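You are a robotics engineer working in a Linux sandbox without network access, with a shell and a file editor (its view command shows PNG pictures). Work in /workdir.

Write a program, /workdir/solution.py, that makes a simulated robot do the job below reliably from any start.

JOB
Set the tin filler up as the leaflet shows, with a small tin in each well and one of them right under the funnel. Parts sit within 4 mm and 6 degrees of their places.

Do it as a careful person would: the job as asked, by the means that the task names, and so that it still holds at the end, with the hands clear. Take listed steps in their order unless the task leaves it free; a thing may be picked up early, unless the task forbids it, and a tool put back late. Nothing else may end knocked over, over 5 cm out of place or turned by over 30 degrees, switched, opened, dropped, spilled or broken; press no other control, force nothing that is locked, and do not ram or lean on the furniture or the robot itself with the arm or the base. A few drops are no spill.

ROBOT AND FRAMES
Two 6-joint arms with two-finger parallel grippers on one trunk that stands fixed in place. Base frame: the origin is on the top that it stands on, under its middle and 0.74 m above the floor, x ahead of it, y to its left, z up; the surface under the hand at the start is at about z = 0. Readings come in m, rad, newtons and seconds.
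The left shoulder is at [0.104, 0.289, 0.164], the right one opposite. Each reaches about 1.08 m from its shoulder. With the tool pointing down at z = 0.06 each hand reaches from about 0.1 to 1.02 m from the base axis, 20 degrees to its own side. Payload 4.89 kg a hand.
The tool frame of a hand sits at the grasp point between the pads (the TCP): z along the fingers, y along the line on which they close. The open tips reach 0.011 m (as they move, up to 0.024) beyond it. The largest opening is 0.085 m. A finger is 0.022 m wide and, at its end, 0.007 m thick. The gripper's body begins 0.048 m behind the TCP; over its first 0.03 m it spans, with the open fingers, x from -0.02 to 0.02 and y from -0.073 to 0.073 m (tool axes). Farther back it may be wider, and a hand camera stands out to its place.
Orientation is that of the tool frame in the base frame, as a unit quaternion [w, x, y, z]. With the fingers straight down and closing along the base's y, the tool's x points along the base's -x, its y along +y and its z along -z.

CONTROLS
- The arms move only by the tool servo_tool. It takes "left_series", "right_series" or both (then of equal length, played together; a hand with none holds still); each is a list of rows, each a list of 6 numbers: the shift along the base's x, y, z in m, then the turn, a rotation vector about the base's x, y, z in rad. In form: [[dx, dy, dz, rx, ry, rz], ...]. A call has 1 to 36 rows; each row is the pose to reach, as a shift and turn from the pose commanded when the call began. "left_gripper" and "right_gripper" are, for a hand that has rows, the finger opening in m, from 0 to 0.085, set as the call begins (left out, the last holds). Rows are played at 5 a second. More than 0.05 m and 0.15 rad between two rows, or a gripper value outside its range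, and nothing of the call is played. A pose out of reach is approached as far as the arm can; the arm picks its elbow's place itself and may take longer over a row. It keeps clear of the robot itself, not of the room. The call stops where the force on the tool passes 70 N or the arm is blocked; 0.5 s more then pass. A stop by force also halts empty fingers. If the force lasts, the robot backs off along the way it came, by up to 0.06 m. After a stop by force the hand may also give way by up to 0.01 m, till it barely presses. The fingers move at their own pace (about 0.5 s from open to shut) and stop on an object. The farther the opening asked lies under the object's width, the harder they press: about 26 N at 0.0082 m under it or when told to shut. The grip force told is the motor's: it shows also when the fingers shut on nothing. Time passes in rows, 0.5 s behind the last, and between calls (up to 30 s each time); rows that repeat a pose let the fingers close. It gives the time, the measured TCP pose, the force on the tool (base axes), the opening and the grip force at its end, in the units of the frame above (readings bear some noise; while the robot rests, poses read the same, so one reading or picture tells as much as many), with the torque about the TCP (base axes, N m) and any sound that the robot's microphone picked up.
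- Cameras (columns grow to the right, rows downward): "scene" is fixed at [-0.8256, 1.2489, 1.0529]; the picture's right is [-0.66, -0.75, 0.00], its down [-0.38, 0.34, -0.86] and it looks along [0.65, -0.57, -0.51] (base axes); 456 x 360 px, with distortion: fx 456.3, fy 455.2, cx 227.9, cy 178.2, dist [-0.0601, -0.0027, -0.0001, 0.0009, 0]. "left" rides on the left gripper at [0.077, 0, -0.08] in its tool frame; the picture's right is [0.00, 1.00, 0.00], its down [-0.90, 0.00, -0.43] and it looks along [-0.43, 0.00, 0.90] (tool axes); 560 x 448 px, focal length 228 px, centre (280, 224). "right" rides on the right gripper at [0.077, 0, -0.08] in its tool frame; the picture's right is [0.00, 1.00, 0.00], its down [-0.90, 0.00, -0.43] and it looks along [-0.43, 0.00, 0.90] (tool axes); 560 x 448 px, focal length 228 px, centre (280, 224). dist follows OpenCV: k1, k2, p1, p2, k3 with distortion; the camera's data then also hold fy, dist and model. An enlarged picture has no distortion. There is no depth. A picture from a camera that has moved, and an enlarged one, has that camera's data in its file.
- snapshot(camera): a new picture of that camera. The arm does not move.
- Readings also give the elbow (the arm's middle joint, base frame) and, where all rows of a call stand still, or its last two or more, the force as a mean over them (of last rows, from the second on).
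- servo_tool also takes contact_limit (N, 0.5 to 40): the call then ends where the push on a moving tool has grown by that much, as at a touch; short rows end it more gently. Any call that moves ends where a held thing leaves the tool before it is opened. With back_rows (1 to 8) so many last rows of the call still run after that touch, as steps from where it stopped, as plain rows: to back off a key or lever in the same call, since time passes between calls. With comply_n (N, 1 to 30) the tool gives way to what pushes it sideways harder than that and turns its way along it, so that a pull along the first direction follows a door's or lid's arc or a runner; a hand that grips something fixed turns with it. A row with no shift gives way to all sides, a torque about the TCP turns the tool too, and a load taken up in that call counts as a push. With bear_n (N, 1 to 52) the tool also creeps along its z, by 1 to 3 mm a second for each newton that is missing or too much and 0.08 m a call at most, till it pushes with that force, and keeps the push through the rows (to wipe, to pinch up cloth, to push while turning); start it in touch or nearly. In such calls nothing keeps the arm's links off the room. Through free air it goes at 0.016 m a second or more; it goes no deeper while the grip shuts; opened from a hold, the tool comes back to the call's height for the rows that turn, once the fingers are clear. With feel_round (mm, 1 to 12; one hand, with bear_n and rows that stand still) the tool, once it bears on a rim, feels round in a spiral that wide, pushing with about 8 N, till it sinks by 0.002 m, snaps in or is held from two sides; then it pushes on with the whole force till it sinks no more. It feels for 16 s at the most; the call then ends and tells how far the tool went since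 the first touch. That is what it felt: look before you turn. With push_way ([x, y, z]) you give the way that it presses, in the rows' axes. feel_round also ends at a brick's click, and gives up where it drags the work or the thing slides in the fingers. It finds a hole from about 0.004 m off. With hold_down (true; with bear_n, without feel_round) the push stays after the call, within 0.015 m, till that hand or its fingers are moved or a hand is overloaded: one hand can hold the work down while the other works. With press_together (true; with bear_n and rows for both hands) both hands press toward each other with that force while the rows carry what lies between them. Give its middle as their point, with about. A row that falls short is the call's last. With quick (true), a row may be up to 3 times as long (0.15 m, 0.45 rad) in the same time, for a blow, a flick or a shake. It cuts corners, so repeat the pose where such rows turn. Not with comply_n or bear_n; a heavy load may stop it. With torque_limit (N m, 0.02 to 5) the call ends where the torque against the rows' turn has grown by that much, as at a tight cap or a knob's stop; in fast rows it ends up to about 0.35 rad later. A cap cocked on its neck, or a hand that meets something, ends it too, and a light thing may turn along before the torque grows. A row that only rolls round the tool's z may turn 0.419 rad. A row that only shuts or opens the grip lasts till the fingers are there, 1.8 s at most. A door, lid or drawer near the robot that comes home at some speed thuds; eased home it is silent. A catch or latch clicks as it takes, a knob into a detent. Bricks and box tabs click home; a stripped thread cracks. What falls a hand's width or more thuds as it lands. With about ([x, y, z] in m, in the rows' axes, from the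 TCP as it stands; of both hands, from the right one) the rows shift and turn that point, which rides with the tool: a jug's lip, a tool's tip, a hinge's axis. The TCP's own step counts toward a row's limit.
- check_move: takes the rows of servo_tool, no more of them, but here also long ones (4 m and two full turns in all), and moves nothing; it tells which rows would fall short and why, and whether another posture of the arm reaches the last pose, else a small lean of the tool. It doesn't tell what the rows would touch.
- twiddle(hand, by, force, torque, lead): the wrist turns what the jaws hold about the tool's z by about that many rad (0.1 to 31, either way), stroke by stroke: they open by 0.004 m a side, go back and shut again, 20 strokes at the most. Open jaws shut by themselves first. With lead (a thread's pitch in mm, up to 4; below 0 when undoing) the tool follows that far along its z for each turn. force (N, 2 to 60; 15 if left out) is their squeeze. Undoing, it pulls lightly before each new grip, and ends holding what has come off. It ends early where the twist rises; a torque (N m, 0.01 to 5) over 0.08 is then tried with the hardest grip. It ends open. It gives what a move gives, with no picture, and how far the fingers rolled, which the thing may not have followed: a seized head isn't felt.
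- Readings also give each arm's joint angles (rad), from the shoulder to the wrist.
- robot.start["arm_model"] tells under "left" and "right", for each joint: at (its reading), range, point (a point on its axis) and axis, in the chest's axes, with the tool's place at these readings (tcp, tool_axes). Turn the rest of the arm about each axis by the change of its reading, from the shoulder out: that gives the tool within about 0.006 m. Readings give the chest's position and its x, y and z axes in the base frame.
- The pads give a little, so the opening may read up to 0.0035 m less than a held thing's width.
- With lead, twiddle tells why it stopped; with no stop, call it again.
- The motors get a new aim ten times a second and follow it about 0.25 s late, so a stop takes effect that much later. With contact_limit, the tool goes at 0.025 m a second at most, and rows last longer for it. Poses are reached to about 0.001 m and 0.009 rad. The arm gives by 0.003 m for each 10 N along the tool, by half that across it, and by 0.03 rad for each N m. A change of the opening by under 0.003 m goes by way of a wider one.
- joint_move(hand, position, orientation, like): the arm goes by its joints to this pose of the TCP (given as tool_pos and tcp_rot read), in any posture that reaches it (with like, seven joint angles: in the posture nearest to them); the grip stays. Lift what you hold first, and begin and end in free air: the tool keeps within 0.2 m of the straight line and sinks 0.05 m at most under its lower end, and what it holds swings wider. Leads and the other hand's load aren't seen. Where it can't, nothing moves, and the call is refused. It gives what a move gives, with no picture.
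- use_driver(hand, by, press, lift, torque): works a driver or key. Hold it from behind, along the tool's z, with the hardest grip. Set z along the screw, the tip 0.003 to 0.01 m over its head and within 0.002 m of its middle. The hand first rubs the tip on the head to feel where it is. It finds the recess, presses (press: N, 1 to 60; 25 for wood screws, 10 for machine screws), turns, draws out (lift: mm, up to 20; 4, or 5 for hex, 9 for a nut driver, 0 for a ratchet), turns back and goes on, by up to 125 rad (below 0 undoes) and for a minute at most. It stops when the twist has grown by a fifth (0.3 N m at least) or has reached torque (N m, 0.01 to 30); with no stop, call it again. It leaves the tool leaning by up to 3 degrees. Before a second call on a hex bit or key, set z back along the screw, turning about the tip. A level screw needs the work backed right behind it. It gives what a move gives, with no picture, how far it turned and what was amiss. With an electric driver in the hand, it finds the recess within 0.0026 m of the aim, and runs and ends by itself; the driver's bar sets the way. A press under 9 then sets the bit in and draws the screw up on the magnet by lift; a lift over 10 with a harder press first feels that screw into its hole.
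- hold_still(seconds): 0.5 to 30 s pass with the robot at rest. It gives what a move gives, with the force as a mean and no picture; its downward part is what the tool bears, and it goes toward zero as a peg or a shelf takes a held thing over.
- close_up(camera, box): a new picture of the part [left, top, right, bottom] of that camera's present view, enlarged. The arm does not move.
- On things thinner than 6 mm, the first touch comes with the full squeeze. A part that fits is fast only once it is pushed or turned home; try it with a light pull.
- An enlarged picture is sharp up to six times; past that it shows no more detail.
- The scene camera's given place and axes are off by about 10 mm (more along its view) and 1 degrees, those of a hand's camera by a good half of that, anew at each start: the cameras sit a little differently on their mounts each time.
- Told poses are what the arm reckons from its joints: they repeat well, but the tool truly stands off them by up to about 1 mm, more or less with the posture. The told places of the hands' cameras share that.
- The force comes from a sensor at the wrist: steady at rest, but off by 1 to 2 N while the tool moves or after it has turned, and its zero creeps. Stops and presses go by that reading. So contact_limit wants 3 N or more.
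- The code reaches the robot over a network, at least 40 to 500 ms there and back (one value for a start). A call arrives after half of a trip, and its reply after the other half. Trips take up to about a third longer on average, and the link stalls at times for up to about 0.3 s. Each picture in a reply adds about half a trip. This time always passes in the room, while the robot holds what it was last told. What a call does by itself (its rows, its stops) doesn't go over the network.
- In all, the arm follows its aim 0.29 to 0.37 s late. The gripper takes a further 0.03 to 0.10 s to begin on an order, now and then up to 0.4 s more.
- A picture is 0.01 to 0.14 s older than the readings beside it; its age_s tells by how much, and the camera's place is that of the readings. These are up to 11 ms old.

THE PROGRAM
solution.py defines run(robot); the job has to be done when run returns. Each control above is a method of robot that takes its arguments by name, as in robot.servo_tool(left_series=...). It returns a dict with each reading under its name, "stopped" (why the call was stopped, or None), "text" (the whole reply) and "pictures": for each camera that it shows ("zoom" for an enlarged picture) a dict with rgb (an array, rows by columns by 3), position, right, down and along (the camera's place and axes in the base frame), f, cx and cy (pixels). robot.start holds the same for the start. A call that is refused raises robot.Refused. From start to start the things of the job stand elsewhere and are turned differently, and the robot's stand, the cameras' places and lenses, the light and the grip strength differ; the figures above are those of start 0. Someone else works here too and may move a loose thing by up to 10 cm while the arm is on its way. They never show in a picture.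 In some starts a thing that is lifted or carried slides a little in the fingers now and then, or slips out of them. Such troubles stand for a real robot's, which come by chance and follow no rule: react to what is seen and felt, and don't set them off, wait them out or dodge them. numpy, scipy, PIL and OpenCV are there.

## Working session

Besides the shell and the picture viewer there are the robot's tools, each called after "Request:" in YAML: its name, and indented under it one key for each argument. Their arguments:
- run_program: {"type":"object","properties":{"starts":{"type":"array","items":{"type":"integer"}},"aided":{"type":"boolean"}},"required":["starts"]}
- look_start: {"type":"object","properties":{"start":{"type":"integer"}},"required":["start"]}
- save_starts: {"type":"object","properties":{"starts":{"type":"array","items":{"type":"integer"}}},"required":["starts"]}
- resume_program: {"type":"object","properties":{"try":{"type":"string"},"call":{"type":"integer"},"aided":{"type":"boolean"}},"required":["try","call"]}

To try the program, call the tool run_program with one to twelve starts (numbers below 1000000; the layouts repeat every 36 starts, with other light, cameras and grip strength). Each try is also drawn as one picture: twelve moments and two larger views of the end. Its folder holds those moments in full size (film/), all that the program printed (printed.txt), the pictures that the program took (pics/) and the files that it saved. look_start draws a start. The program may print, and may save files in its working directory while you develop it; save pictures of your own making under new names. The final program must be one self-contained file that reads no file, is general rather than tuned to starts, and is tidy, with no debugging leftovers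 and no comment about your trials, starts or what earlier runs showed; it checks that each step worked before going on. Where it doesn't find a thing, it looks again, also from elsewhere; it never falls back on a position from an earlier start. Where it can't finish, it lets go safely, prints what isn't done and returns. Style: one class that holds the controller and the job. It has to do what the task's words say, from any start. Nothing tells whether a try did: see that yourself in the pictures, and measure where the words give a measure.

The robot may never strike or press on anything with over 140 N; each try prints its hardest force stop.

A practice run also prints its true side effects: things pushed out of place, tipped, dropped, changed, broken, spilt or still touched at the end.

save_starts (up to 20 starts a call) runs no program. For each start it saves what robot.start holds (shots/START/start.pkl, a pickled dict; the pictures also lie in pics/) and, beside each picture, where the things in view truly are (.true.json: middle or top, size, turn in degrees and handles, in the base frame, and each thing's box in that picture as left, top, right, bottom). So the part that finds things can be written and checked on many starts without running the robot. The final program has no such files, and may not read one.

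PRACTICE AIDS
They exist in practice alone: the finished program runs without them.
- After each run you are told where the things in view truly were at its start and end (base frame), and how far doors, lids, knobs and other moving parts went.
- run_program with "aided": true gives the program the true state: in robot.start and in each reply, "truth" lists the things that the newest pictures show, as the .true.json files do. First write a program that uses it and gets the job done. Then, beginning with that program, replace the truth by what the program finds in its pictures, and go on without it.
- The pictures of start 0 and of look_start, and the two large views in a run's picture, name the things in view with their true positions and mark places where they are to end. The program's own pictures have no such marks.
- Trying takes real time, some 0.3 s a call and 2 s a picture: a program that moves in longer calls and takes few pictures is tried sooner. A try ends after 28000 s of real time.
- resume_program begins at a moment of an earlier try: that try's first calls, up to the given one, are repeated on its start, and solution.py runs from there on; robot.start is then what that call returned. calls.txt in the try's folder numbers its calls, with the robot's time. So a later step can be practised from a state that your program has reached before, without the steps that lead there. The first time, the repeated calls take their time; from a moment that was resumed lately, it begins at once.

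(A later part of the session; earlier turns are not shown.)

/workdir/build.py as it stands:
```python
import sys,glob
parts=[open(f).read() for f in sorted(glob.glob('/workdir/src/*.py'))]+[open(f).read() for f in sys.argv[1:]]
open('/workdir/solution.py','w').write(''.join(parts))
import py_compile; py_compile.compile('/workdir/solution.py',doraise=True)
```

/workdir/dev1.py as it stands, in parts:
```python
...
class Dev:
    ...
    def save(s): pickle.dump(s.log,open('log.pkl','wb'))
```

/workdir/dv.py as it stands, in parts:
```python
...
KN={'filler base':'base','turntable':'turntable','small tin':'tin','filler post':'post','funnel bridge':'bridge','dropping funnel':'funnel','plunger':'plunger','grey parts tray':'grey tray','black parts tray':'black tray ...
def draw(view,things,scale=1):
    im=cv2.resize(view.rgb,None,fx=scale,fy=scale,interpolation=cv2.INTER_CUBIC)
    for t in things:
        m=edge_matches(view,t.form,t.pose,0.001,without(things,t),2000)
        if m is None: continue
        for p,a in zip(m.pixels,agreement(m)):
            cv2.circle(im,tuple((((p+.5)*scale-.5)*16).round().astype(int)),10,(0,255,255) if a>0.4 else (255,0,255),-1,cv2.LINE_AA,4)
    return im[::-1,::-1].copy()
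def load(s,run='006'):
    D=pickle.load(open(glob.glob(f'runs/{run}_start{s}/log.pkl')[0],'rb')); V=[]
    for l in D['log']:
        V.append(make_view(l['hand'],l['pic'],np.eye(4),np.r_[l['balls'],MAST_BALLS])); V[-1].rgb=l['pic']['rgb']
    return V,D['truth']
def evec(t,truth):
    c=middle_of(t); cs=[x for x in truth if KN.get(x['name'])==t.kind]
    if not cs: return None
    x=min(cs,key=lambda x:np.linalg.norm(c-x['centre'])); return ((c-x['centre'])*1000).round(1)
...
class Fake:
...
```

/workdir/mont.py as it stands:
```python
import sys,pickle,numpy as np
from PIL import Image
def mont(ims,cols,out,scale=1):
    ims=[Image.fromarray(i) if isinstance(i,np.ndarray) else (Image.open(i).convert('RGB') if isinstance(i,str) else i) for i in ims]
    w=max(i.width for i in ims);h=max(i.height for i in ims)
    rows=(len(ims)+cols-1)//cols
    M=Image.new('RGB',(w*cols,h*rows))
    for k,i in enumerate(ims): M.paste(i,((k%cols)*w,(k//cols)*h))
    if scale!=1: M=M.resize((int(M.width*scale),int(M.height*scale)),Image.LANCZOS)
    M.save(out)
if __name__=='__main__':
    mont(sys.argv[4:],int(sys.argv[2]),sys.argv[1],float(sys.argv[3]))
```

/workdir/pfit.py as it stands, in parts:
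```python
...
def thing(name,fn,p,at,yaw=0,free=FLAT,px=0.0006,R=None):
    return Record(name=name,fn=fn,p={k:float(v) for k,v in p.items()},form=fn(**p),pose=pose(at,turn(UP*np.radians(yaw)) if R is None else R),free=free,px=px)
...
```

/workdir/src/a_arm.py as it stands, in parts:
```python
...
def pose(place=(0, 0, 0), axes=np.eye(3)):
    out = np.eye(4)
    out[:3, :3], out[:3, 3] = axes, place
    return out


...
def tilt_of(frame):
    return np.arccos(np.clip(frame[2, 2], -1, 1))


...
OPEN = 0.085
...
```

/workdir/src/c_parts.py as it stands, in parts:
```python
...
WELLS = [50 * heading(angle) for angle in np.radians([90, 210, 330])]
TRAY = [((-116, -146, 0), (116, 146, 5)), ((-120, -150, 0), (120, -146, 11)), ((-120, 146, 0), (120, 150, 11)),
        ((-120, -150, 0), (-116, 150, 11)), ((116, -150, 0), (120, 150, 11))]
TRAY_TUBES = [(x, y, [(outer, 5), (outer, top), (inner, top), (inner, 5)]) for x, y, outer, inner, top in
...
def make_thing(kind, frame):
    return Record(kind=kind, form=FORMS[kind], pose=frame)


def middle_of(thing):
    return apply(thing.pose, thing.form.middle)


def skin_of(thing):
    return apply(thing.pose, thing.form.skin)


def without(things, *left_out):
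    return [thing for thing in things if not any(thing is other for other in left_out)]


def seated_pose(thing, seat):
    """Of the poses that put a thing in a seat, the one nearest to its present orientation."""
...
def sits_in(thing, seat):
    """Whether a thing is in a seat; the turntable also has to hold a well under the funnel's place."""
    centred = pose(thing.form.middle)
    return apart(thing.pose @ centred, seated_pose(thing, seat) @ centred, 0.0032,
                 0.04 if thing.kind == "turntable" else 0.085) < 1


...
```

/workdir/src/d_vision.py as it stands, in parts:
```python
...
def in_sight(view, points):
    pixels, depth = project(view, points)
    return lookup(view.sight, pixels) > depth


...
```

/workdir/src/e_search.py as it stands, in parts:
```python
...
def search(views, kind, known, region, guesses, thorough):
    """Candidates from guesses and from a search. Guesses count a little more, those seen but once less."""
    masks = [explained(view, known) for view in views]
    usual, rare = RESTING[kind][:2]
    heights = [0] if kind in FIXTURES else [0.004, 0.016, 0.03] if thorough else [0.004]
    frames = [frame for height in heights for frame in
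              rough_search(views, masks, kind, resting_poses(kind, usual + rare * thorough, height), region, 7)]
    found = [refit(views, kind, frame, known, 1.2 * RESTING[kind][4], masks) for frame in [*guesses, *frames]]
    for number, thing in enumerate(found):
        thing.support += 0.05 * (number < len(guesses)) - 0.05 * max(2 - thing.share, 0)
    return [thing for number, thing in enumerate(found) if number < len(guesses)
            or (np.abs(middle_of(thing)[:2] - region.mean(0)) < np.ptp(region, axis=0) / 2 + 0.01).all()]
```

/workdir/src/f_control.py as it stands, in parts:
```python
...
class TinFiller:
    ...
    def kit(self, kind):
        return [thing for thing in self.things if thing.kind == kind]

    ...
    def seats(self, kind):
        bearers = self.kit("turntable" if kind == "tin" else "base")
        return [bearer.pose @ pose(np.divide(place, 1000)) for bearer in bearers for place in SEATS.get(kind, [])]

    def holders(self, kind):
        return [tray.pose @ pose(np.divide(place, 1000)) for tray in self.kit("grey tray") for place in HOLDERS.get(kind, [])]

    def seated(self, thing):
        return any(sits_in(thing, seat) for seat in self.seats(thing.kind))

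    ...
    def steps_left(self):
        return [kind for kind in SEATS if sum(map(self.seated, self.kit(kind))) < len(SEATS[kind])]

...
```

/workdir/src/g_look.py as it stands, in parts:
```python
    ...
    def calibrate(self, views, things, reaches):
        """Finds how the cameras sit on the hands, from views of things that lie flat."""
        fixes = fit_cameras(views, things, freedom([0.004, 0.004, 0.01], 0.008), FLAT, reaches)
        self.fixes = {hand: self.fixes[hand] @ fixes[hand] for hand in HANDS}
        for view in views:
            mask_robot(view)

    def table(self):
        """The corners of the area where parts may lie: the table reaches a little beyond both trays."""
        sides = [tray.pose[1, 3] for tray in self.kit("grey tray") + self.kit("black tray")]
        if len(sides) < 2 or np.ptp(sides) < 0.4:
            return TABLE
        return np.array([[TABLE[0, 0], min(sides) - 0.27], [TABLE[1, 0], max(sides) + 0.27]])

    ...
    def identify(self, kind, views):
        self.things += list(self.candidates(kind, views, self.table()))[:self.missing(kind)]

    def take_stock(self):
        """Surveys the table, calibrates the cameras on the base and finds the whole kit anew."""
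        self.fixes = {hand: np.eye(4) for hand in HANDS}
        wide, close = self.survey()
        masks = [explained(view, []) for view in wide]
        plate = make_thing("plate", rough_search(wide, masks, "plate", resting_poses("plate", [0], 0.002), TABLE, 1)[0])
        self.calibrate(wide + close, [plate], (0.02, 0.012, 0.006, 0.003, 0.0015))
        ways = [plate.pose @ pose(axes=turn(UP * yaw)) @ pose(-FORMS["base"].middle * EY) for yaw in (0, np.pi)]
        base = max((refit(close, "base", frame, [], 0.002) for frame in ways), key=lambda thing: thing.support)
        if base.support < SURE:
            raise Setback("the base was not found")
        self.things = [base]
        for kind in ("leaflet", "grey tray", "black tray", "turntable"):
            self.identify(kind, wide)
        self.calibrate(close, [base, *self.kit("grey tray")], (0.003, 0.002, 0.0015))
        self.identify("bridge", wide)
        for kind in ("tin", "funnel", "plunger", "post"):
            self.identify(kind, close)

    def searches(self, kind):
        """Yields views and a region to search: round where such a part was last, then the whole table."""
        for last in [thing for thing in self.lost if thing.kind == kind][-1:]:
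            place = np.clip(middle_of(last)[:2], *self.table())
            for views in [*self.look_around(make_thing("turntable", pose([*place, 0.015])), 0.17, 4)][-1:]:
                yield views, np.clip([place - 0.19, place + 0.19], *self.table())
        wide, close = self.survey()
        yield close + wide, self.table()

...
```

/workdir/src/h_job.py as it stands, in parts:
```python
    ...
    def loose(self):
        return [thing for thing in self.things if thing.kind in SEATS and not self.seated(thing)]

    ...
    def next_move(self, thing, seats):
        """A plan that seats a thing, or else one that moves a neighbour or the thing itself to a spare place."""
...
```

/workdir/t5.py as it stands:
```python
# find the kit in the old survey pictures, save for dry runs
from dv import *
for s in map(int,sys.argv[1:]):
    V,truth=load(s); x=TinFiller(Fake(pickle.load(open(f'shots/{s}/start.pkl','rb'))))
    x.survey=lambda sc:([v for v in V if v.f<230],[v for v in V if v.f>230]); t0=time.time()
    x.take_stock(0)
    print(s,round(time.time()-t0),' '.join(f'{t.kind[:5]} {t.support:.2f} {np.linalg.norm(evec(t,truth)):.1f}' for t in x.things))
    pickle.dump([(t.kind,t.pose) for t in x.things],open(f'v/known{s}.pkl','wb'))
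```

```bash
cd /workdir && sed -i 's/lambda sc:/lambda:/; s/take_stock(0)/take_stock()/' t5.py && cat > t6.py <<'E'
# plan every step on saved layouts
from dv import *
for s in map(int,sys.argv[1:]):
    x=TinFiller(Fake(pickle.load(open(f'shots/{s}/start.pkl','rb'))))
    x.things=[make_thing(k,p) for k,p in pickle.load(open(f'v/known{s}.pkl','rb'))]
    x.clearing=[x.kit('turntable')[0].pose[:3,3]+[a,b,0] for a,b in ((-0.04, 0), (0.02, 0.04), (0.02, -0.04))]
    out=[]; t0=time.time()
    for _ in range(14):
        if not x.steps_left(): break
        kind=x.steps_left()[0]; t=[t for t in x.loose() if t.kind==kind][0]
        goals=[g for g in x.seats(kind) if not any(sits_in(o,g) for o in x.kit(kind))]
        try: p=x.next_move(t,goals)
        except Setback: out.append(kind+':NONE'); t.pose=seated_pose(t,goals[0]); continue
        p.thing.pose=seated_pose(p.thing,p.goal)
        out.append(f"{p.thing.kind[:4]}:{p.hand[0]}{p.cost:.1f}"+(f"/{np.degrees(np.arccos(-p.take[2,2])):.0f},{np.degrees(np.arccos(-p.put[2,2])):.0f}" if p.put[2,2]>-0.99 else '')+('' if x.seated(p.thing) else f'>SPARE{np.degrees(tilt_of(p.goal)):.0f}')+('!' if p.opening<min(OPEN,p.width+0.0119) else ''))
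    print(s,round(time.time()-t0),*out,flush=True)
E
export OMP_NUM_THREADS=1; (python3 t5.py 0 7 8 10 11 > p1.txt 2>&1; python3 t6.py 0 7 8 10 11 >> p1.txt 2>&1 ) & (python3 t5.py 20 21 24 26 > p2.txt 2>&1;  python3 t6.py 20 21 24 26 >> p2.txt 2>&1); wait; cat p1.txt p2.txt
```

```text
0 35 base 0.54 1.4 leafl 0.58 27.0 grey  0.24 0.8 black 0.24 3.6 turnt 0.32 1.3 bridg 0.24 3.0 tin 0.34 1.0 tin 0.33 1.5 tin 0.29 2.1 funne 0.43 1.1 plung 0.34 1.1 post 0.36 2.9 post 0.29 1.0
7 34 base 0.46 1.1 leafl 0.53 26.1 grey  0.21 0.9 black 0.21 5.3 turnt 0.30 1.1 bridg 0.25 2.2 tin 0.34 0.5 tin 0.28 1.2 tin 0.28 2.1 funne 0.34 1.6 plung 0.33 1.2 post 0.31 0.5 post 0.30 0.7
8 34 base 0.51 1.2 leafl 0.46 26.3 grey  0.24 0.5 black 0.22 3.8 turnt 0.30 0.3 bridg 0.25 2.2 tin 0.31 0.3 tin 0.30 0.7 funne 0.37 0.7 plung 0.34 1.6 post 0.32 0.3 post 0.30 2.2
10 33 base 0.51 1.2 leafl 0.49 25.3 grey  0.27 1.0 black 0.24 3.8 turnt 0.33 0.5 bridg 0.30 1.6 tin 0.37 1.1 tin 0.35 1.4 tin 0.34 1.4 funne 0.40 1.5 plung 0.35 1.7 post 0.30 1.9 post 0.29 1.5
11 37 base 0.49 1.5 leafl 0.46 26.2 grey  0.21 0.5 black 0.25 1.7 turnt 0.29 0.5 bridg 0.19 2.8 tin 0.32 0.7 tin 0.30 1.1 tin 0.28 1.3 funne 0.36 1.0 plung 0.28 1.3 post 0.32 2.6 post 0.26 0.7
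0 14 turn:r0.4 tin:l0.4 tin:l0.3 tin:l1.1 post:l1.4/48,45 post:l1.0/44,45 brid:l1.4 plun:l8.6/33,90>SPARE0 funn:r2.1/36,60 plun:l0.5/45,45
7 19 turn:r1.1/30,30 tin:l1.2 tin:l0.7 tin:r1.0/45,45>SPARE0 tin:l1.5 post:r0.8 post:r0.8 brid:r1.5 funn:l0.4 plun:l0.6
Traceback (most recent call last):
  File "/workdir/t6.py", line 10, in <module>
    kind=x.steps_left()[0]; t=[t for t in x.loose() if t.kind==kind][0]
                              ~~~~~~~~~~~~~~~~~~~~~~~~~~~~~~~~~~~~~~^^^
IndexError: list index out of range
20 34 base 0.51 1.2 leafl 0.55 24.9 grey  0.23 0.7 black 0.22 2.1 turnt 0.30 0.4 bridg 0.24 1.7 tin 0.34 1.0 tin 0.31 0.5 tin 0.31 0.1 funne 0.41 0.9 plung 0.30 0.8 post 0.29 2.7 post 0.29 0.8
21 34 base 0.57 1.5 leafl 0.47 26.7 grey  0.27 0.4 black 0.24 3.4 turnt 0.28 0.7 bridg 0.24 1.9 tin 0.33 0.2 tin 0.31 0.8 tin 0.30 0.5 funne 0.37 1.3 plung 0.27 0.8 post 0.34 0.6 post 0.28 1.0
24 38 base 0.50 1.3 leafl 0.55 25.8 grey  0.28 1.0 black 0.24 3.3 turnt 0.34 0.8 bridg 0.26 1.2 tin 0.35 0.8 tin 0.35 0.1 tin 0.32 0.5 funne 0.39 0.6 plung 0.22 4.2 post 0.28 1.1 post 0.26 0.8
26 30 base 0.48 1.4 leafl 0.51 25.5 grey  0.31 1.0 black 0.28 3.5 turnt 0.32 0.9 bridg 0.28 0.8 tin 0.37 2.5 tin 0.37 0.3 tin 0.36 1.8 funne 0.42 0.8 plung 0.37 1.2 post 0.34 1.6 post 0.33 1.4
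20 15 turn:r0.5 tin:l0.2 tin:l1.0 tin:r0.5 post:l1.3/46,45 post:l0.9/45,45 brid:l1.4 funn:l0.3 plun:l1.1/27,45
21 15 turn:r0.6 tin:l0.1 tin:l1.0 tin:l1.0 post:r1.3/45,45 post:r1.2/46,45 brid:l1.2 funn:l0.2 plun:r8.1/33,90
24 14 turn:r0.6 tin:l1.2 tin:l0.7 tin:l1.8 post:r0.8 post:r1.1 brid:l2.1 funn:l0.7/27,45 plun:l6.0/41,60
26 18 turn:r0.5 tin:r1.4/45,45>SPARE0 tin:r0.6 tin:l0.4 tin:l1.3 post:r0.9/45,45 post:r0.8 brid:l3.5! funn:l0.4 plun:r1.4/31,45
```

```bash
cd /workdir && export OMP_NUM_THREADS=1; python3 t6.py 10 11 & cat > t8.py <<'E'
from dv import *
V,truth=load(8); x=TinFiller(Fake(pickle.load(open(f'shots/8/start.pkl','rb'))))
print([t for t in truth if 'black' in t['name']][0])
x.survey=lambda:([v for v in V if v.f<230],[v for v in V if v.f>230]); x.take_stock()
for vs in ([v for v in V if v.f>230],V):
    for th in (False,True):
        r=search(vs,'tin',without(x.things),x.table(),[],th); print([f'{t.support:.2f} sh{t.share:.1f} @{middle_of(t)*1000//1}' for t in sorted(r,key=lambda t:-t.support)[:4]])
b=x.kit('black tray')[0]; ims=[draw(v,[b]) for v in V if v.f>230 and in_sight(v,skin_of(b)).mean()>0.7][:3]
Image.fromarray(np.hstack(ims)).save('v/a.png')
E
python3 t8.py; wait
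```

```text
10 17 turn:r0.7 tin:l0.4 tin:l1.1 tin:l0.5 post:r0.8/44,45 post:r1.3/45,45 brid:l0.4 funn:r6.5/40,45! plun:r1.5/46,45
11 14 turn:r0.6 tin:l0.3 tin:l1.0 tin:l0.8 post:l1.3/48,45 post:r1.2/45,45 brid:l3.2/11,15 funn:l3.4/3,75 plun:l7.0/33,75
{'name': 'black parts tray', 'centre': [0.315, -0.245, 0.006], 'size': [0.24, 0.3, 0.012], 'yaw': -90.0, 'tilt': 0, 'foot_top_z': [0.0, 0.012], 'n': 26}
['0.15 sh0.6 @[  29. -274.   14.]', '0.11 sh0.9 @[243. 565.  14.]', '0.10 sh7.2 @[546. 235.  15.]', '0.08 sh1.8 @[339. 560.  14.]']
['0.22 sh1.0 @[ 159. -427.   55.]', '0.22 sh1.3 @[381. 526.  57.]', '0.20 sh1.6 @[358. 523.  41.]', '0.20 sh0.5 @[  69. -269.   48.]']
['0.21 sh1.2 @[  27. -276.   10.]', '0.11 sh0.4 @[ 116. -442.   13.]', '0.09 sh0.6 @[  82. -360.   10.]', '0.01 sh0.9 @[ 87. 357.  10.]']
['0.26 sh2.8 @[199. 526.  60.]', '0.25 sh1.6 @[  31. -272.   15.]', '0.22 sh1.3 @[  39. -262.   28.]', '0.21 sh1.2 @[  27. -276.   10.]']
```

View /workdir/v/a.png

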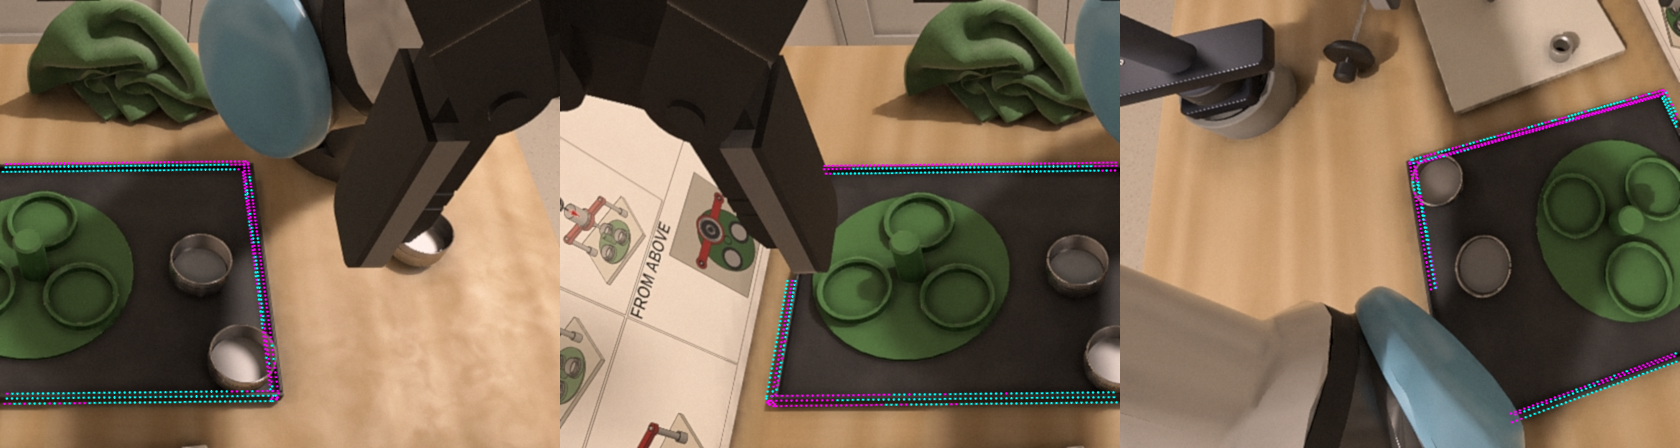

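```bash
cd /workdir && export OMP_NUM_THREADS=1; python3 - <<'E'
p='src/e_search.py'; s=open(p).read()
s=s.replace("""    for number, thing in enumerate(found):
        thing.support += 0.05 * (number < len(guesses)) - 0.05 * max(2 - thing.share, 0)
""","""    ground = cKDTree(np.concatenate([*map(skin_of, known)]), balanced_tree=False)
    for number, thing in enumerate(found):
        lowest = skin_of(thing)[:, 2].min()
        afloat = lowest < -0.008 or min(lowest, ground.query(skin_of(thing)[::3], distance_upper_bound=0.01)[0].min()) > 0.008
        thing.support += 0.05 * (number < len(guesses)) - 0.04 * max(2 - thing.share, 0) - 0.08 * afloat
""")
s=s.replace("Guesses count a little more, those seen but once less.","Guesses count more; what floats or is hardly seen, less.")
open(p,'w').write(s)
p='src/c_parts.py'; s=open(p).read()
s=s.replace("(120, -146, 11)","(120, -146, 12)").replace("(120, 150, 11)","(120, 150, 12)").replace("(-116, 150, 11)","(-116, 150, 12)")
open(p,'w').write(s)
E
cat > t8.py <<'E'
from dv import *
for s in map(int,sys.argv[1:]):
    V,truth=load(s); x=TinFiller(Fake(pickle.load(open(f'shots/{s}/start.pkl','rb')))); C=[v for v in V if v.f>230]
    x.survey=lambda:([v for v in V if v.f<230],C); old=x.identify; out=[]
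    def idf(kind,views):
        if kind in('tin','post','funnel','plunger','black tray','bridge'):
            o=kind
            for vs in (views,V):
                r=search(vs,kind,x.things,x.table(),x.holders(kind),False)
                tr=[max([(t.support,d) for t in r if (d:=np.linalg.norm(middle_of(t)-c))<0.01],default=(0,0)) for c in {tuple(np.round(t['centre'],3)) for t in truth if KN.get(t['name'])==kind}]
                o+=f' {min(tr)[0]:.2f}/{max([t.support for t in r if np.linalg.norm(evec(t,truth))>30],default=0):.2f}'.replace('0.','.')+f'({min(tr)[1]*1000:.0f})'
            out.append(o)
        old(kind,views)
    x.identify=idf; x.take_stock(); print(s,' | '.join(out),flush=True)
E
python3 t8.py 0 7 8 10 11 > p1.txt & python3 t8.py 20 21 24 26; wait; cat p1.txt
```

```text
20 black tray .23/.16(2) .28/.17(0) | bridge .23/-.08(2) .30/-.08(1) | tin .31/.16(1) .24/.17(1) | funnel .41/.11(1) .33/.11(1) | plunger .30/.11(1) .27/.11(1) | post .28/.16(3) .24/.15(1)
21 black tray .25/.16(3) .27/.16(1) | bridge .24/-.08(2) .31/-.08(1) | tin .29/.10(1) .24/.11(1) | funnel .37/.13(1) .31/.13(1) | plunger .27/.12(1) .25/.10(1) | post .28/.16(1) .24/.12(1)
24 black tray .23/.13(4) .28/.18(0) | bridge .26/-.08(1) .33/.00(1) | tin .32/.14(1) .28/.11(0) | funnel .39/.13(1) .35/.14(1) | plunger .21/.09(5) .29/.12(1) | post .26/.19(1) .23/.18(1)
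26 black tray .25/.15(3) .28/.20(4) | bridge .28/-.08(1) .34/-.08(1) | tin .36/.18(2) .27/.09(3) | funnel .43/.09(1) .38/.13(1) | plunger .37/.11(1) .32/.12(1) | post .33/.17(1) .30/.14(1)
0 black tray .24/.16(4) .29/.19(2) | bridge .25/-.08(3) .32/-.08(1) | tin .28/.09(2) .23/.08(2) | funnel .42/.12(1) .36/.11(1) | plunger .33/.12(1) .30/.10(1) | post .30/.16(0) .28/.11(1)
7 black tray .23/.15(5) .26/.14(5) | bridge .25/-.08(2) .29/-.08(2) | tin .27/.14(2) .23/.09(2) | funnel .35/.22(0) .29/.11(0) | plunger .32/.13(1) .29/.10(1) | post .28/.19(1) .26/.14(0)
8 black tray .21/.16(4) .27/.19(2) | bridge .25/-.08(2) .32/.09(1) | tin .16/.13(2) .21/.12(2) | funnel .38/.14(0) .30/.11(0) | plunger .34/.14(2) .30/.11(2) | post .30/.17(2) .27/.18(0)
10 black tray .23/.16(4) .27/.18(3) | bridge .31/-.08(2) .39/.00(2) | tin .33/.15(1) .30/.13(2) | funnel .40/.17(2) .35/.11(2) | plunger .34/.16(2) .32/.14(2) | post .29/.25(2) .21/.13(1)
11 black tray .26/.18(2) .23/.16(1) | bridge .20/-.03(3) .26/.00(2) | tin .28/.09(1) .25/.12(5) | funnel .37/.13(1) .31/.10(1) | plunger .28/.11(1) .25/.10(1) | post .26/.14(1) .24/.16(1)
```

```bash
cd /workdir && python3 - <<'E'
p='src/g_look.py'; s=open(p).read()
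a=s.index('        for kind in ("leaflet", "grey tray", "black tray", "turntable"):'); b=s.index('    def searches(')
s=s[:a]+'''        self.identify("leaflet", wide)
        self.identify("grey tray", wide)
        self.calibrate(wide + close, [base, *self.kit("grey tray")], (0.003, 0.002, 0.0015))
        for kind in ("black tray", "turntable", "bridge", "tin", "funnel", "plunger", "post"):
            self.identify(kind, wide + close)

'''+s[b:]
open(p,'w').write(s)
E
python3 build.py dev_tail.py
```

```text
(no output)
```

Request:
run_program:
  starts: [0,7,8,10,15,26]
  aided: true

```text
start 0: the program ran to its end; ended at 1027 s after 430 calls; force stops 0; side effects: none; picture: runs/009_start0/film.png
truly, at the start (base frame, m): filler base middle [0.308, 0.087, 0.018], turned 9.0 degrees; turntable middle [0.415, -0.195, 0.028], turned -65.0 degrees; small tin middle [0.273, -0.123, 0.015], turned -90.0 degrees; small tin middle [0.16, -0.166, 0.01], turned 175.0 degrees; small tin middle [0.249, -0.282, 0.015], turned -148.0 degrees; filler post middle [0.258, 0.397, 0.056], turned -91.0 degrees; filler post middle [0.256, 0.337, 0.056], turned -91.0 degrees; funnel bridge middle [0.37, 0.479, 0.023], turned -2.0 degrees; dropping funnel middle [0.342, 0.265, 0.033], turned 110.0 degrees; filler leaflet middle [0.64, -0.105, 0.133], turned -90.0 degrees; black parts tray middle [0.365, -0.195, 0.006], turned -90.0 degrees; pink sock middle [0.547, 0.601, 0.011], its own corners (two of the hem, then the upper outer ends) [[0.469, 0.563, 0.003], [0.573, 0.598, 0.019], [0.566, 0.584, 0.002], [0.55, 0.603, 0.001]], the middle of its top edge [0.549, 0.682, 0.005], 45% lying open; pink sock middle [0.615, 0.308, 0.016], its own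 corners (two of the hem, then the upper outer ends) [[0.684, 0.298, 0.01], [0.577, 0.288, 0.049], [0.658, 0.307, 0.002], [0.659, 0.252, 0.009]], the middle of its top edge [0.611, 0.352, 0.001], 40% lying open; door lever middle [0.772, 0.811, 0.281], turned to -0.0 degrees (shut 0.0, open 40.0); grey parts tray middle [0.368, 0.409, 0.045], turned -91.0 degrees
truly, at the end (base frame, m): filler base middle [0.308, 0.087, 0.018], turned 9.0 degrees; turntable middle [0.311, 0.069, 0.037], turned 9.0 degrees; small tin middle [0.358, 0.051, 0.028], turned -66.0 degrees; small tin middle [0.273, 0.038, 0.028], turned -161.0 degrees; small tin middle [0.303, 0.119, 0.028], turned -108.0 degrees; filler post middle [0.407, 0.136, 0.065], turned -151.0 degrees; filler post middle [0.2, 0.102, 0.065], turned -139.0 degrees; funnel bridge middle [0.303, 0.119, 0.104], turned 9.0 degrees; dropping funnel middle [0.303, 0.119, 0.105], turned 159.0 degrees; plunger middle [0.272, 0.287, 0.04], turned -147.0 degrees
truly, parts that move: door lever turns from 0 (shut) to 40 (open) degrees: -0 at the start, -0 to -0 on the way, -0 at the end
Setback: the fingers met something beside a plunger
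Setback: the fingers met something beside a plunger
Setback: the fingers met something beside a plunger
Setback: the fingers met something beside a plunger
Setback: the fingers met something beside a plunger
Setback: the fingers met something beside a plunger
Setback: the fingers met something beside a plunger
Setback: the fingers met something beside a plunger
Setback: the fingers met something beside a plunger
Setback: the fingers met something beside a plunger
Not in place: plunger
calls 430 pics 186 t 1027 cpu 245

start 7: the program ran to its end; ended at 739 s after 365 calls; force stops 0; side effects: none; picture: runs/009_start7/film.png
truly, at the start (base frame, m): filler base middle [0.265, -0.049, 0.018], turned -166.0 degrees; turntable middle [0.365, -0.345, 0.028], turned -65.0 degrees; small tin middle [0.104, -0.247, 0.01], turned 2.0 degrees; small tin middle [0.223, -0.417, 0.015], turned -90.0 degrees; filler post middle [0.224, 0.175, 0.056], turned -94.0 degrees; funnel bridge middle [0.343, 0.313, 0.023], turned -4.0 degrees; dropping funnel middle [0.425, 0.188, 0.06], turned -94.0 degrees; plunger middle [0.32, 0.194, 0.065], turned -94.0 degrees; filler leaflet middle [0.59, -0.255, 0.133], turned -90.0 degrees; pink sock middle [0.565, 0.159, 0.016], its own corners (two of the hem, then the upper outer ends) [[0.634, 0.148, 0.01], [0.527, 0.139, 0.049], [0.608, 0.157, 0.002], [0.609, 0.102, 0.009]], the middle of its top edge [0.561, 0.202, 0.001], 40% lying open; black parts tray middle [0.315, -0.345, 0.006], turned -90.0 degrees; green face cloth middle [0.28, -0.575, 0.031], its own corners [[0.306, -0.53, 0.003], [0.206, -0.542, 0.003], [0.218, -0.625, 0.003], [0.384, -0.568, 0.005]], 18% lying open; grey parts tray middle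 [0.338, 0.243, 0.045], turned -94.0 degrees
truly, at the end (base frame, m): filler base middle [0.265, -0.049, 0.018], turned -166.0 degrees; turntable middle [0.26, -0.031, 0.037], turned -46.0 degrees; small tin middle [0.272, -0.08, 0.028], turned 31.0 degrees; small tin middle [0.213, -0.017, 0.028], turned -77.0 degrees; small tin middle [0.297, 0.003, 0.028], turned -51.0 degrees; filler post middle [0.17, -0.105, 0.065], turned -110.0 degrees; filler post middle [0.374, -0.055, 0.065], turned -124.0 degrees; funnel bridge middle [0.272, -0.08, 0.104], turned 14.0 degrees; dropping funnel middle [0.273, -0.079, 0.105], turned -130.0 degrees; plunger middle [0.272, -0.079, 0.131], turned -127.0 degrees
truly, parts that move: door lever turns from 0 (shut) to 40 (open) degrees: -0 at the start, -0 to -0 on the way, -0 at the end
The tin filler is set up.
calls 365 pics 163 t 738 cpu 181

start 8: the program ran to its end; ended at 771 s after 348 calls; force stops 0; side effects: none; picture: runs/009_start8/film.png
truly, at the start (base frame, m): filler base middle [0.322, 0.055, 0.018], turned -84.0 degrees; turntable middle [0.365, -0.245, 0.028], turned -65.0 degrees; small tin middle [0.196, -0.156, 0.015], turned 102.0 degrees; small tin middle [0.223, -0.245, 0.015], turned -90.0 degrees; small tin middle [0.027, -0.278, 0.01], turned -84.0 degrees; filler post middle [0.219, 0.33, 0.056], turned -86.0 degrees; filler post middle [0.223, 0.27, 0.056], turned -86.0 degrees; funnel bridge middle [0.322, 0.423, 0.023], turned 4.0 degrees; dropping funnel middle [0.421, 0.31, 0.06], turned -86.0 degrees; plunger middle [0.134, 0.033, 0.029], turned -19.0 degrees; filler leaflet middle [0.59, -0.155, 0.133], turned -90.0 degrees; pink sock middle [0.565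, 0.258, 0.016], its own corners (two of the hem, then the upper outer ends) [[0.634, 0.248, 0.01], [0.527, 0.238, 0.049], [0.608, 0.257, 0.002], [0.609, 0.202, 0.009]], the middle of its top edge [0.561, 0.302, 0.001], 40% lying open; grey parts tray middle [0.328, 0.353, 0.045], turned -86.0 degrees; pink sock middle [0.497, 0.551, 0.011], its own corners (two of the hem, then the upper outer ends) [[0.419, 0.513, 0.003], [0.523, 0.548, 0.019], [0.516, 0.534, 0.002], [0.5, 0.553, 0.001]], the middle of its top edge [0.499, 0.632, 0.005], 45% lying open; cream muslin middle [0.28, 0.554, 0.017], its own corners [[0.389, 0.52, 0.001], [0.289, 0.538, 0.001], [0.202, 0.637, 0.002], [0.309, 0.506, 0.051]], 24% lying open; black parts tray middle [0.315, -0.245, 0.006], turned -90.0 degrees
truly, at the end (base frame, m): filler base middle [0.322, 0.055, 0.018], turned -84.0 degrees; turntable middle [0.305, 0.053, 0.037], turned -84.0 degrees; small tin middle [0.285, 0.007, 0.028], turned 117.0 degrees; small tin middle [0.354, 0.058, 0.028], turned -55.0 degrees; small tin middle [0.275, 0.094, 0.028], turned -33.0 degrees; filler post middle [0.365, -0.046, 0.065], turned -117.0 degrees; filler post middle [0.343, 0.163, 0.065], turned -110.0 degrees; funnel bridge middle [0.354, 0.058, 0.104], turned -84.0 degrees; dropping funnel middle [0.354, 0.059, 0.105], turned -124.0 degrees; plunger middle [0.354, 0.058, 0.132], turned 141.0 degrees
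Setback: a tin has been moved
The tin filler is set up.
calls 348 pics 154 t 771 cpu 181

start 10: the program ran to its end; ended at 917 s after 350 calls; force stops 0; side effects: none; picture: runs/009_start10/film.png
truly, at the start (base frame, m): filler base middle [0.373, 0.051, 0.018], turned -91.0 degrees; turntable middle [0.375, -0.229, 0.028], turned -67.0 degrees; small tin middle [0.236, -0.153, 0.015], turned -92.0 degrees; small tin middle [0.149, -0.176, 0.01], turned 175.0 degrees; small tin middle [0.231, -0.297, 0.015], turned -92.0 degrees; filler post middle [0.277, 0.333, 0.056], turned -95.0 degrees; filler post middle [0.272, 0.273, 0.056], turned -95.0 degrees; funnel bridge middle [0.492, 0.402, 0.021], turned -18.0 degrees; dropping funnel middle [0.387, 0.208, 0.034], turned -42.0 degrees; plunger middle [0.158, 0.206, 0.029], turned -97.0 degrees; filler leaflet middle [0.605, -0.27, 0.133], turned -92.0 degrees; pink sock middle [0.615, 0.258, 0.016], its own corners (two of the hem, then the upper outer ends) [[0.684, 0.248, 0.01], [0.577, 0.238, 0.049], [0.658, 0.257, 0.002], [0.659, 0.202, 0.009]], the middle of its top edge [0.611, 0.302, 0.001], 40% lying open; pink sock middle [0.547, 0.551, 0.011], its own corners (two of the hem, then the upper outer ends) [[0.469, 0.513, 0.003], [0.573, 0.548, 0.019], [0.566, 0.534, 0.002], [0.55, 0.553, 0.001]], the middle of its top edge [0.549, 0.632, 0.005], 45% lying open; grey parts tray middle [0.388, 0.339, 0.045], turned -95.0 degrees; door lever middle [0.772, 0.761, 0.281], turned to -0.0 degrees (shut 0.0, open 40.0); cream muslin middle [0.33, 0.554, 0.017], its own corners [[0.439, 0.52, 0.001], [0.339, 0.538, 0.001], [0.252, 0.637, 0.002], [0.359, 0.506, 0.051]], 24% lying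 open
truly, at the end (base frame, m): filler base middle [0.373, 0.051, 0.018], turned -91.0 degrees; turntable middle [0.356, 0.052, 0.037], turned -91.0 degrees; small tin middle [0.33, 0.009, 0.028], turned -79.0 degrees; small tin middle [0.405, 0.051, 0.028], turned -142.0 degrees; small tin middle [0.332, 0.095, 0.028], turned -62.0 degrees; filler post middle [0.403, -0.054, 0.065], turned -157.0 degrees; filler post middle [0.407, 0.156, 0.065], turned -106.0 degrees; funnel bridge middle [0.406, 0.05, 0.104], turned -91.0 degrees; dropping funnel middle [0.387, 0.208, 0.034], turned -42.0 degrees; plunger middle [0.158, 0.206, 0.029], turned -97.0 degrees
truly, parts that move: door lever turns from 0 (shut) to 40 (open) degrees: -0 at the start, -0 to -0 on the way, -0 at the end
Setback: the fingers met something beside a funnel
Setback: the fingers met something beside a funnel
Setback: the fingers met something beside a funnel
Setback: the fingers met something beside a funnel
Setback: the fingers met something beside a funnel
Setback: the fingers met something beside a funnel
Setback: the fingers met something beside a funnel
Setback: the fingers met something beside a funnel
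Not in place: funnel, plunger
calls 350 pics 153 t 916 cpu 215

start 15: the program ran to its end; ended at 870 s after 356 calls; force stops 0; side effects: none; picture: runs/009_start15/film.png
truly, at the start (base frame, m): filler base middle [0.348, 0.095, 0.018], turned 89.0 degrees; turntable middle [0.417, -0.181, 0.028], turned -65.0 degrees; small tin middle [0.276, -0.108, 0.015], turned -90.0 degrees; small tin middle [0.152, -0.09, 0.01], turned 169.0 degrees; small tin middle [0.123, -0.24, 0.01], turned 45.0 degrees; filler post middle [0.255, 0.37, 0.056], turned -90.0 degrees; filler post middle [0.255, 0.31, 0.056], turned -90.0 degrees; funnel bridge middle [0.365, 0.455, 0.023], turned 0.0 degrees; dropping funnel middle [0.557, 0.367, 0.027], turned -70.0 degrees; plunger middle [0.35, 0.335, 0.065], turned -90.0 degrees; filler leaflet middle [0.64, -0.105, 0.133], turned -90.0 degrees; pink sock middle [0.615, 0.308, 0.016], its own corners (two of the hem, then the upper outer ends) [[0.685, 0.297, 0.01], [0.577, 0.288, 0.049], [0.658, 0.307, 0.002], [0.659, 0.252, 0.009]], the middle of its top edge [0.611, 0.352, 0.001], 41% lying open; grey parts tray middle [0.365, 0.385, 0.045], turned -90.0 degrees; pink sock middle [0.547, 0.601, 0.011], its own corners (two of the hem, then the upper outer ends) [[0.469, 0.563, 0.003], [0.573, 0.598, 0.019], [0.566, 0.584, 0.002], [0.55, 0.603, 0.001]], the middle of its top edge [0.549, 0.682, 0.005], 45% lying open; black parts tray middle [0.367, -0.181, 0.006], turned -90.0 degrees; cream muslin middle [0.33, 0.604, 0.017], its own corners [[0.439, 0.57, 0.001], [0.339, 0.588, 0.001], [0.252, 0.687, 0.002], [0.359, 0.556, 0.051]], 24% lying open
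truly, at the end (base frame, m): filler base middle [0.348, 0.095, 0.018], turned 89.0 degrees; turntable middle [0.366, 0.094, 0.037], turned -31.0 degrees; small tin middle [0.39, 0.051, 0.028], turned -61.0 degrees; small tin middle [0.316, 0.095, 0.028], turned -162.0 degrees; small tin middle [0.391, 0.137, 0.028], turned 88.0 degrees; filler post middle [0.314, -0.009, 0.065], turned -136.0 degrees; filler post middle [0.319, 0.2, 0.065], turned -114.0 degrees; funnel bridge middle [0.316, 0.096, 0.104], turned -91.0 degrees; dropping funnel middle [0.317, 0.096, 0.105], turned 133.0 degrees; plunger middle [0.317, 0.096, 0.132], turned -127.0 degrees
Setback: a turntable slipped out of the fingers
Setback: a bridge slipped out of the fingers
Setback: the left hand is caught on something
The tin filler is set up.
calls 356 pics 159 t 870 cpu 185

start 26: the program ran to its end; ended at 797 s after 384 calls; force stops 0; side effects: none; picture: runs/009_start26/film.png
truly, at the start (base frame, m): filler base middle [0.284, 0.004, 0.018], turned -98.0 degrees; turntable middle [0.434, -0.292, 0.028], turned -90.0 degrees; small tin middle [0.304, -0.317, 0.015], turned 7.0 degrees; small tin middle [0.177, -0.354, 0.01], turned 94.0 degrees; filler post middle [0.255, 0.27, 0.056], turned -90.0 degrees; filler post middle [0.255, 0.21, 0.056], turned -90.0 degrees; funnel bridge middle [0.407, 0.32, 0.02], turned 12.0 degrees; dropping funnel middle [0.546, 0.051, 0.053], turned -57.0 degrees; pink sock middle [0.615, 0.209, 0.016], its own corners (two of the hem, then the upper outer ends) [[0.684, 0.198, 0.01], [0.577, 0.189, 0.049], [0.658, 0.207, 0.002], [0.659, 0.152, 0.009]], the middle of its top edge [0.611, 0.253, 0.001], 40% lying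 open; filler leaflet middle [0.641, -0.22, 0.133], turned -89.0 degrees; black parts tray middle [0.373, -0.316, 0.006], turned -91.0 degrees; grey parts tray middle [0.365, 0.285, 0.045], turned -90.0 degrees; green face cloth middle [0.33, -0.525, 0.031], its own corners [[0.356, -0.48, 0.003], [0.256, -0.492, 0.003], [0.268, -0.575, 0.003], [0.434, -0.518, 0.005]], 18% lying open; pink sock middle [0.547, 0.502, 0.011], its own corners (two of the hem, then the upper outer ends) [[0.469, 0.464, 0.003], [0.572, 0.498, 0.019], [0.566, 0.484, 0.002], [0.55, 0.504, 0.001]], the middle of its top edge [0.549, 0.582, 0.005], 45% lying open
truly, at the end (base frame, m): filler base middle [0.284, 0.004, 0.018], turned -98.0 degrees; turntable middle [0.267, 0.006, 0.037], turned -98.0 degrees; small tin middle [0.236, -0.033, 0.028], turned 97.0 degrees; small tin middle [0.317, 0.0, 0.028], turned 29.0 degrees; small tin middle [0.248, 0.053, 0.028], turned 162.0 degrees; filler post middle [0.301, -0.105, 0.065], turned -122.0 degrees; filler post middle [0.331, 0.103, 0.065], turned -105.0 degrees; funnel bridge middle [0.316, -0.001, 0.104], turned 82.0 degrees; dropping funnel middle [0.316, -0.002, 0.105], turned -74.0 degrees; plunger middle [0.316, -0.001, 0.132], turned -136.0 degrees
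Setback: a funnel lies askew in the fingers
Setback: a funnel is not where it was
The tin filler is set up.
calls 384 pics 168 t 797 cpu 195
```

```bash
cd /workdir && cat > tr.sh <<'E'
#!/bin/bash
# tr.sh RUN from to [width] : trace lines by call number ; tr.sh RUN : the setbacks
f=$(ls -d /workdir/runs/$1)/trace.txt
if [ -z "$2" ]; then grep -E 'raised|Trace|Error' $f | awk '{k=$1; if(k!=p) print; p=k}' | cut -c1-140; else
awk -F'[][ ]' -v a=$2 -v b=$3 '$2>=a && $2<=b' $f | grep -v -E '   ~|register' | sed -e 's/stopped in row \([0-9]*\) ([a-z]* hand): /STOP\1 /; s/the force on the tool changed by as much as was asked.*/touch/; s/; the commanded.*//; s/ c[0-9]*\]/]/; s/  */ /g; s/\[ /[/g; s/.t_limit.: /L/; s/.gripper.: /G/' | cut -c1-${4:-200}; fi
E
chmod +x tr.sh; for s in 0 10 15 26; do echo == $s; ./tr.sh 009_start$s | head -4; done; grep -h plan runs/009_start0/trace.txt | tail -n 22 | head -16 | cut -c1-170
```

```text
== 0
[177 364s c115] travel raised Setback('the left arm fell short: None')
[242 499s c139] grasp raised Setback('the fingers met something beside a plunger')
[260 544s c150] grasp raised Setback('the fingers met something beside a plunger')
[308 664s c172] grasp raised Setback('the fingers met something beside a plunger')
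== 10
[236 566s c137] grasp raised Setback('the fingers met something beside a funnel')
[251 612s c148] grasp raised Setback('the fingers met something beside a funnel')
[266 658s c158] grasp raised Setback('the fingers met something beside a funnel')
[281 706s c170] grasp raised Setback('the fingers met something beside a funnel')
== 15
[55 125s c82] lose raised Setback('a turntable slipped out of the fingers')
[255 602s c142] lose raised Setback('a bridge slipped out of the fingers')
[256 603s c143] rise raised Setback('the left hand is caught on something')
== 26
[293 584s c150] carry raised Setback('a funnel lies askew in the fingers')
[310 626s c159] lose raised Setback('a funnel is not where it was')
[235 480s c136] plan plunger 1 0.0 [] left 8.61 0.024 take [239.4 237.6  28.1] [ 4.1  3.8 -8.3] put [362.9 347.3 113. ] [-6.9  7.2 -0. ]
[239 490s c137] plan funnel 1 0.0 [] none
[239 490s c138] plan funnel 1 0.0 ['plunger'] right 2.1 0.056 take [306.8 252.8  36.3] [ 5.6  2.  -8.1] put [297.1 115.2 140.9] [ 6.7  5.5 -5. ]
[239 490s c138] plan plunger 1 0.0 [] left 8.64 0.024 take [239.7 238.7  28.1] [ 4.1  3.7 -8.4] put [362.9 347.3 113. ] [-6.9  7.2 -0. ]
[253 526s c146] plan funnel 1 0.0 [] none
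[253 526s c147] plan funnel 1 0.0 ['plunger'] right 2.48 0.056 take [306.5 253.4  36.1] [ 5.6  2.  -8.1] put [296.9 115.  140.9] [ 6.7  5.5 -5. ]
[253 526s c147] plan plunger 1 0.0 [] left 8.74 0.024 take [239.6 238.6  28.1] [ 4.1  3.7 -8.4] put [362.9 347.3 113. ] [-6.9  7.2 -0. ]
[257 534s c149] plan funnel 1 0.0 [] none
[257 534s c149] plan funnel 1 0.0 ['plunger'] right 2.56 0.056 take [306.5 253.4  36.1] [ 5.6  2.  -8.1] put [296.9 115.  140.9] [ 6.7  5.5 -5. ]
[257 534s c150] plan plunger 1 0.0 [] left 8.95 0.024 take [240.  240.2  28.3] [ 3.7  4.1 -8.4] put [362.9 347.3 113. ] [-6.9  7.2 -0. ]
[274 580s c161] plan funnel 1 0.0 [] none
[274 580s c162] plan funnel 1 0.0 ['plunger'] right 2.39 0.056 take [305.8 252.6  36.9] [ 5.5  1.9 -8.1] put [297.  114.9 140.9] [ 6.7  5.5 -5. ]
[274 580s c163] plan plunger 1 0.0 [] left 9.45 0.024 take [239.9 240.   28.3] [ 3.7  4.1 -8.4] put [362.9 347.3 113. ] [-6.9  7.2 -0. ]
[279 591s c166] plan funnel 1 0.0 [] left 6.4 0.056 take [310.1 253.   34.4] [ 0.1  2.8 -9.6] put [304.6 122.5 137. ] [-5.9 -8.1 -0. ]
[304 650s c171] plan plunger 1 0.0 [] right 10.89 0.024 take [239.2 242.1  28.7] [ 3.1  4.5 -8.4] put [318.3 113.1 180. ] [-9.3  3.6 -0. ]
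[319 696s c182] plan plunger 1 0.0 [] left 8.6 0.024 take [237.  244.1  28.1] [ 3.4  4.2 -8.4] put [312.2 132.7 180. ] [-5.9 -8.1 -0. ]
```

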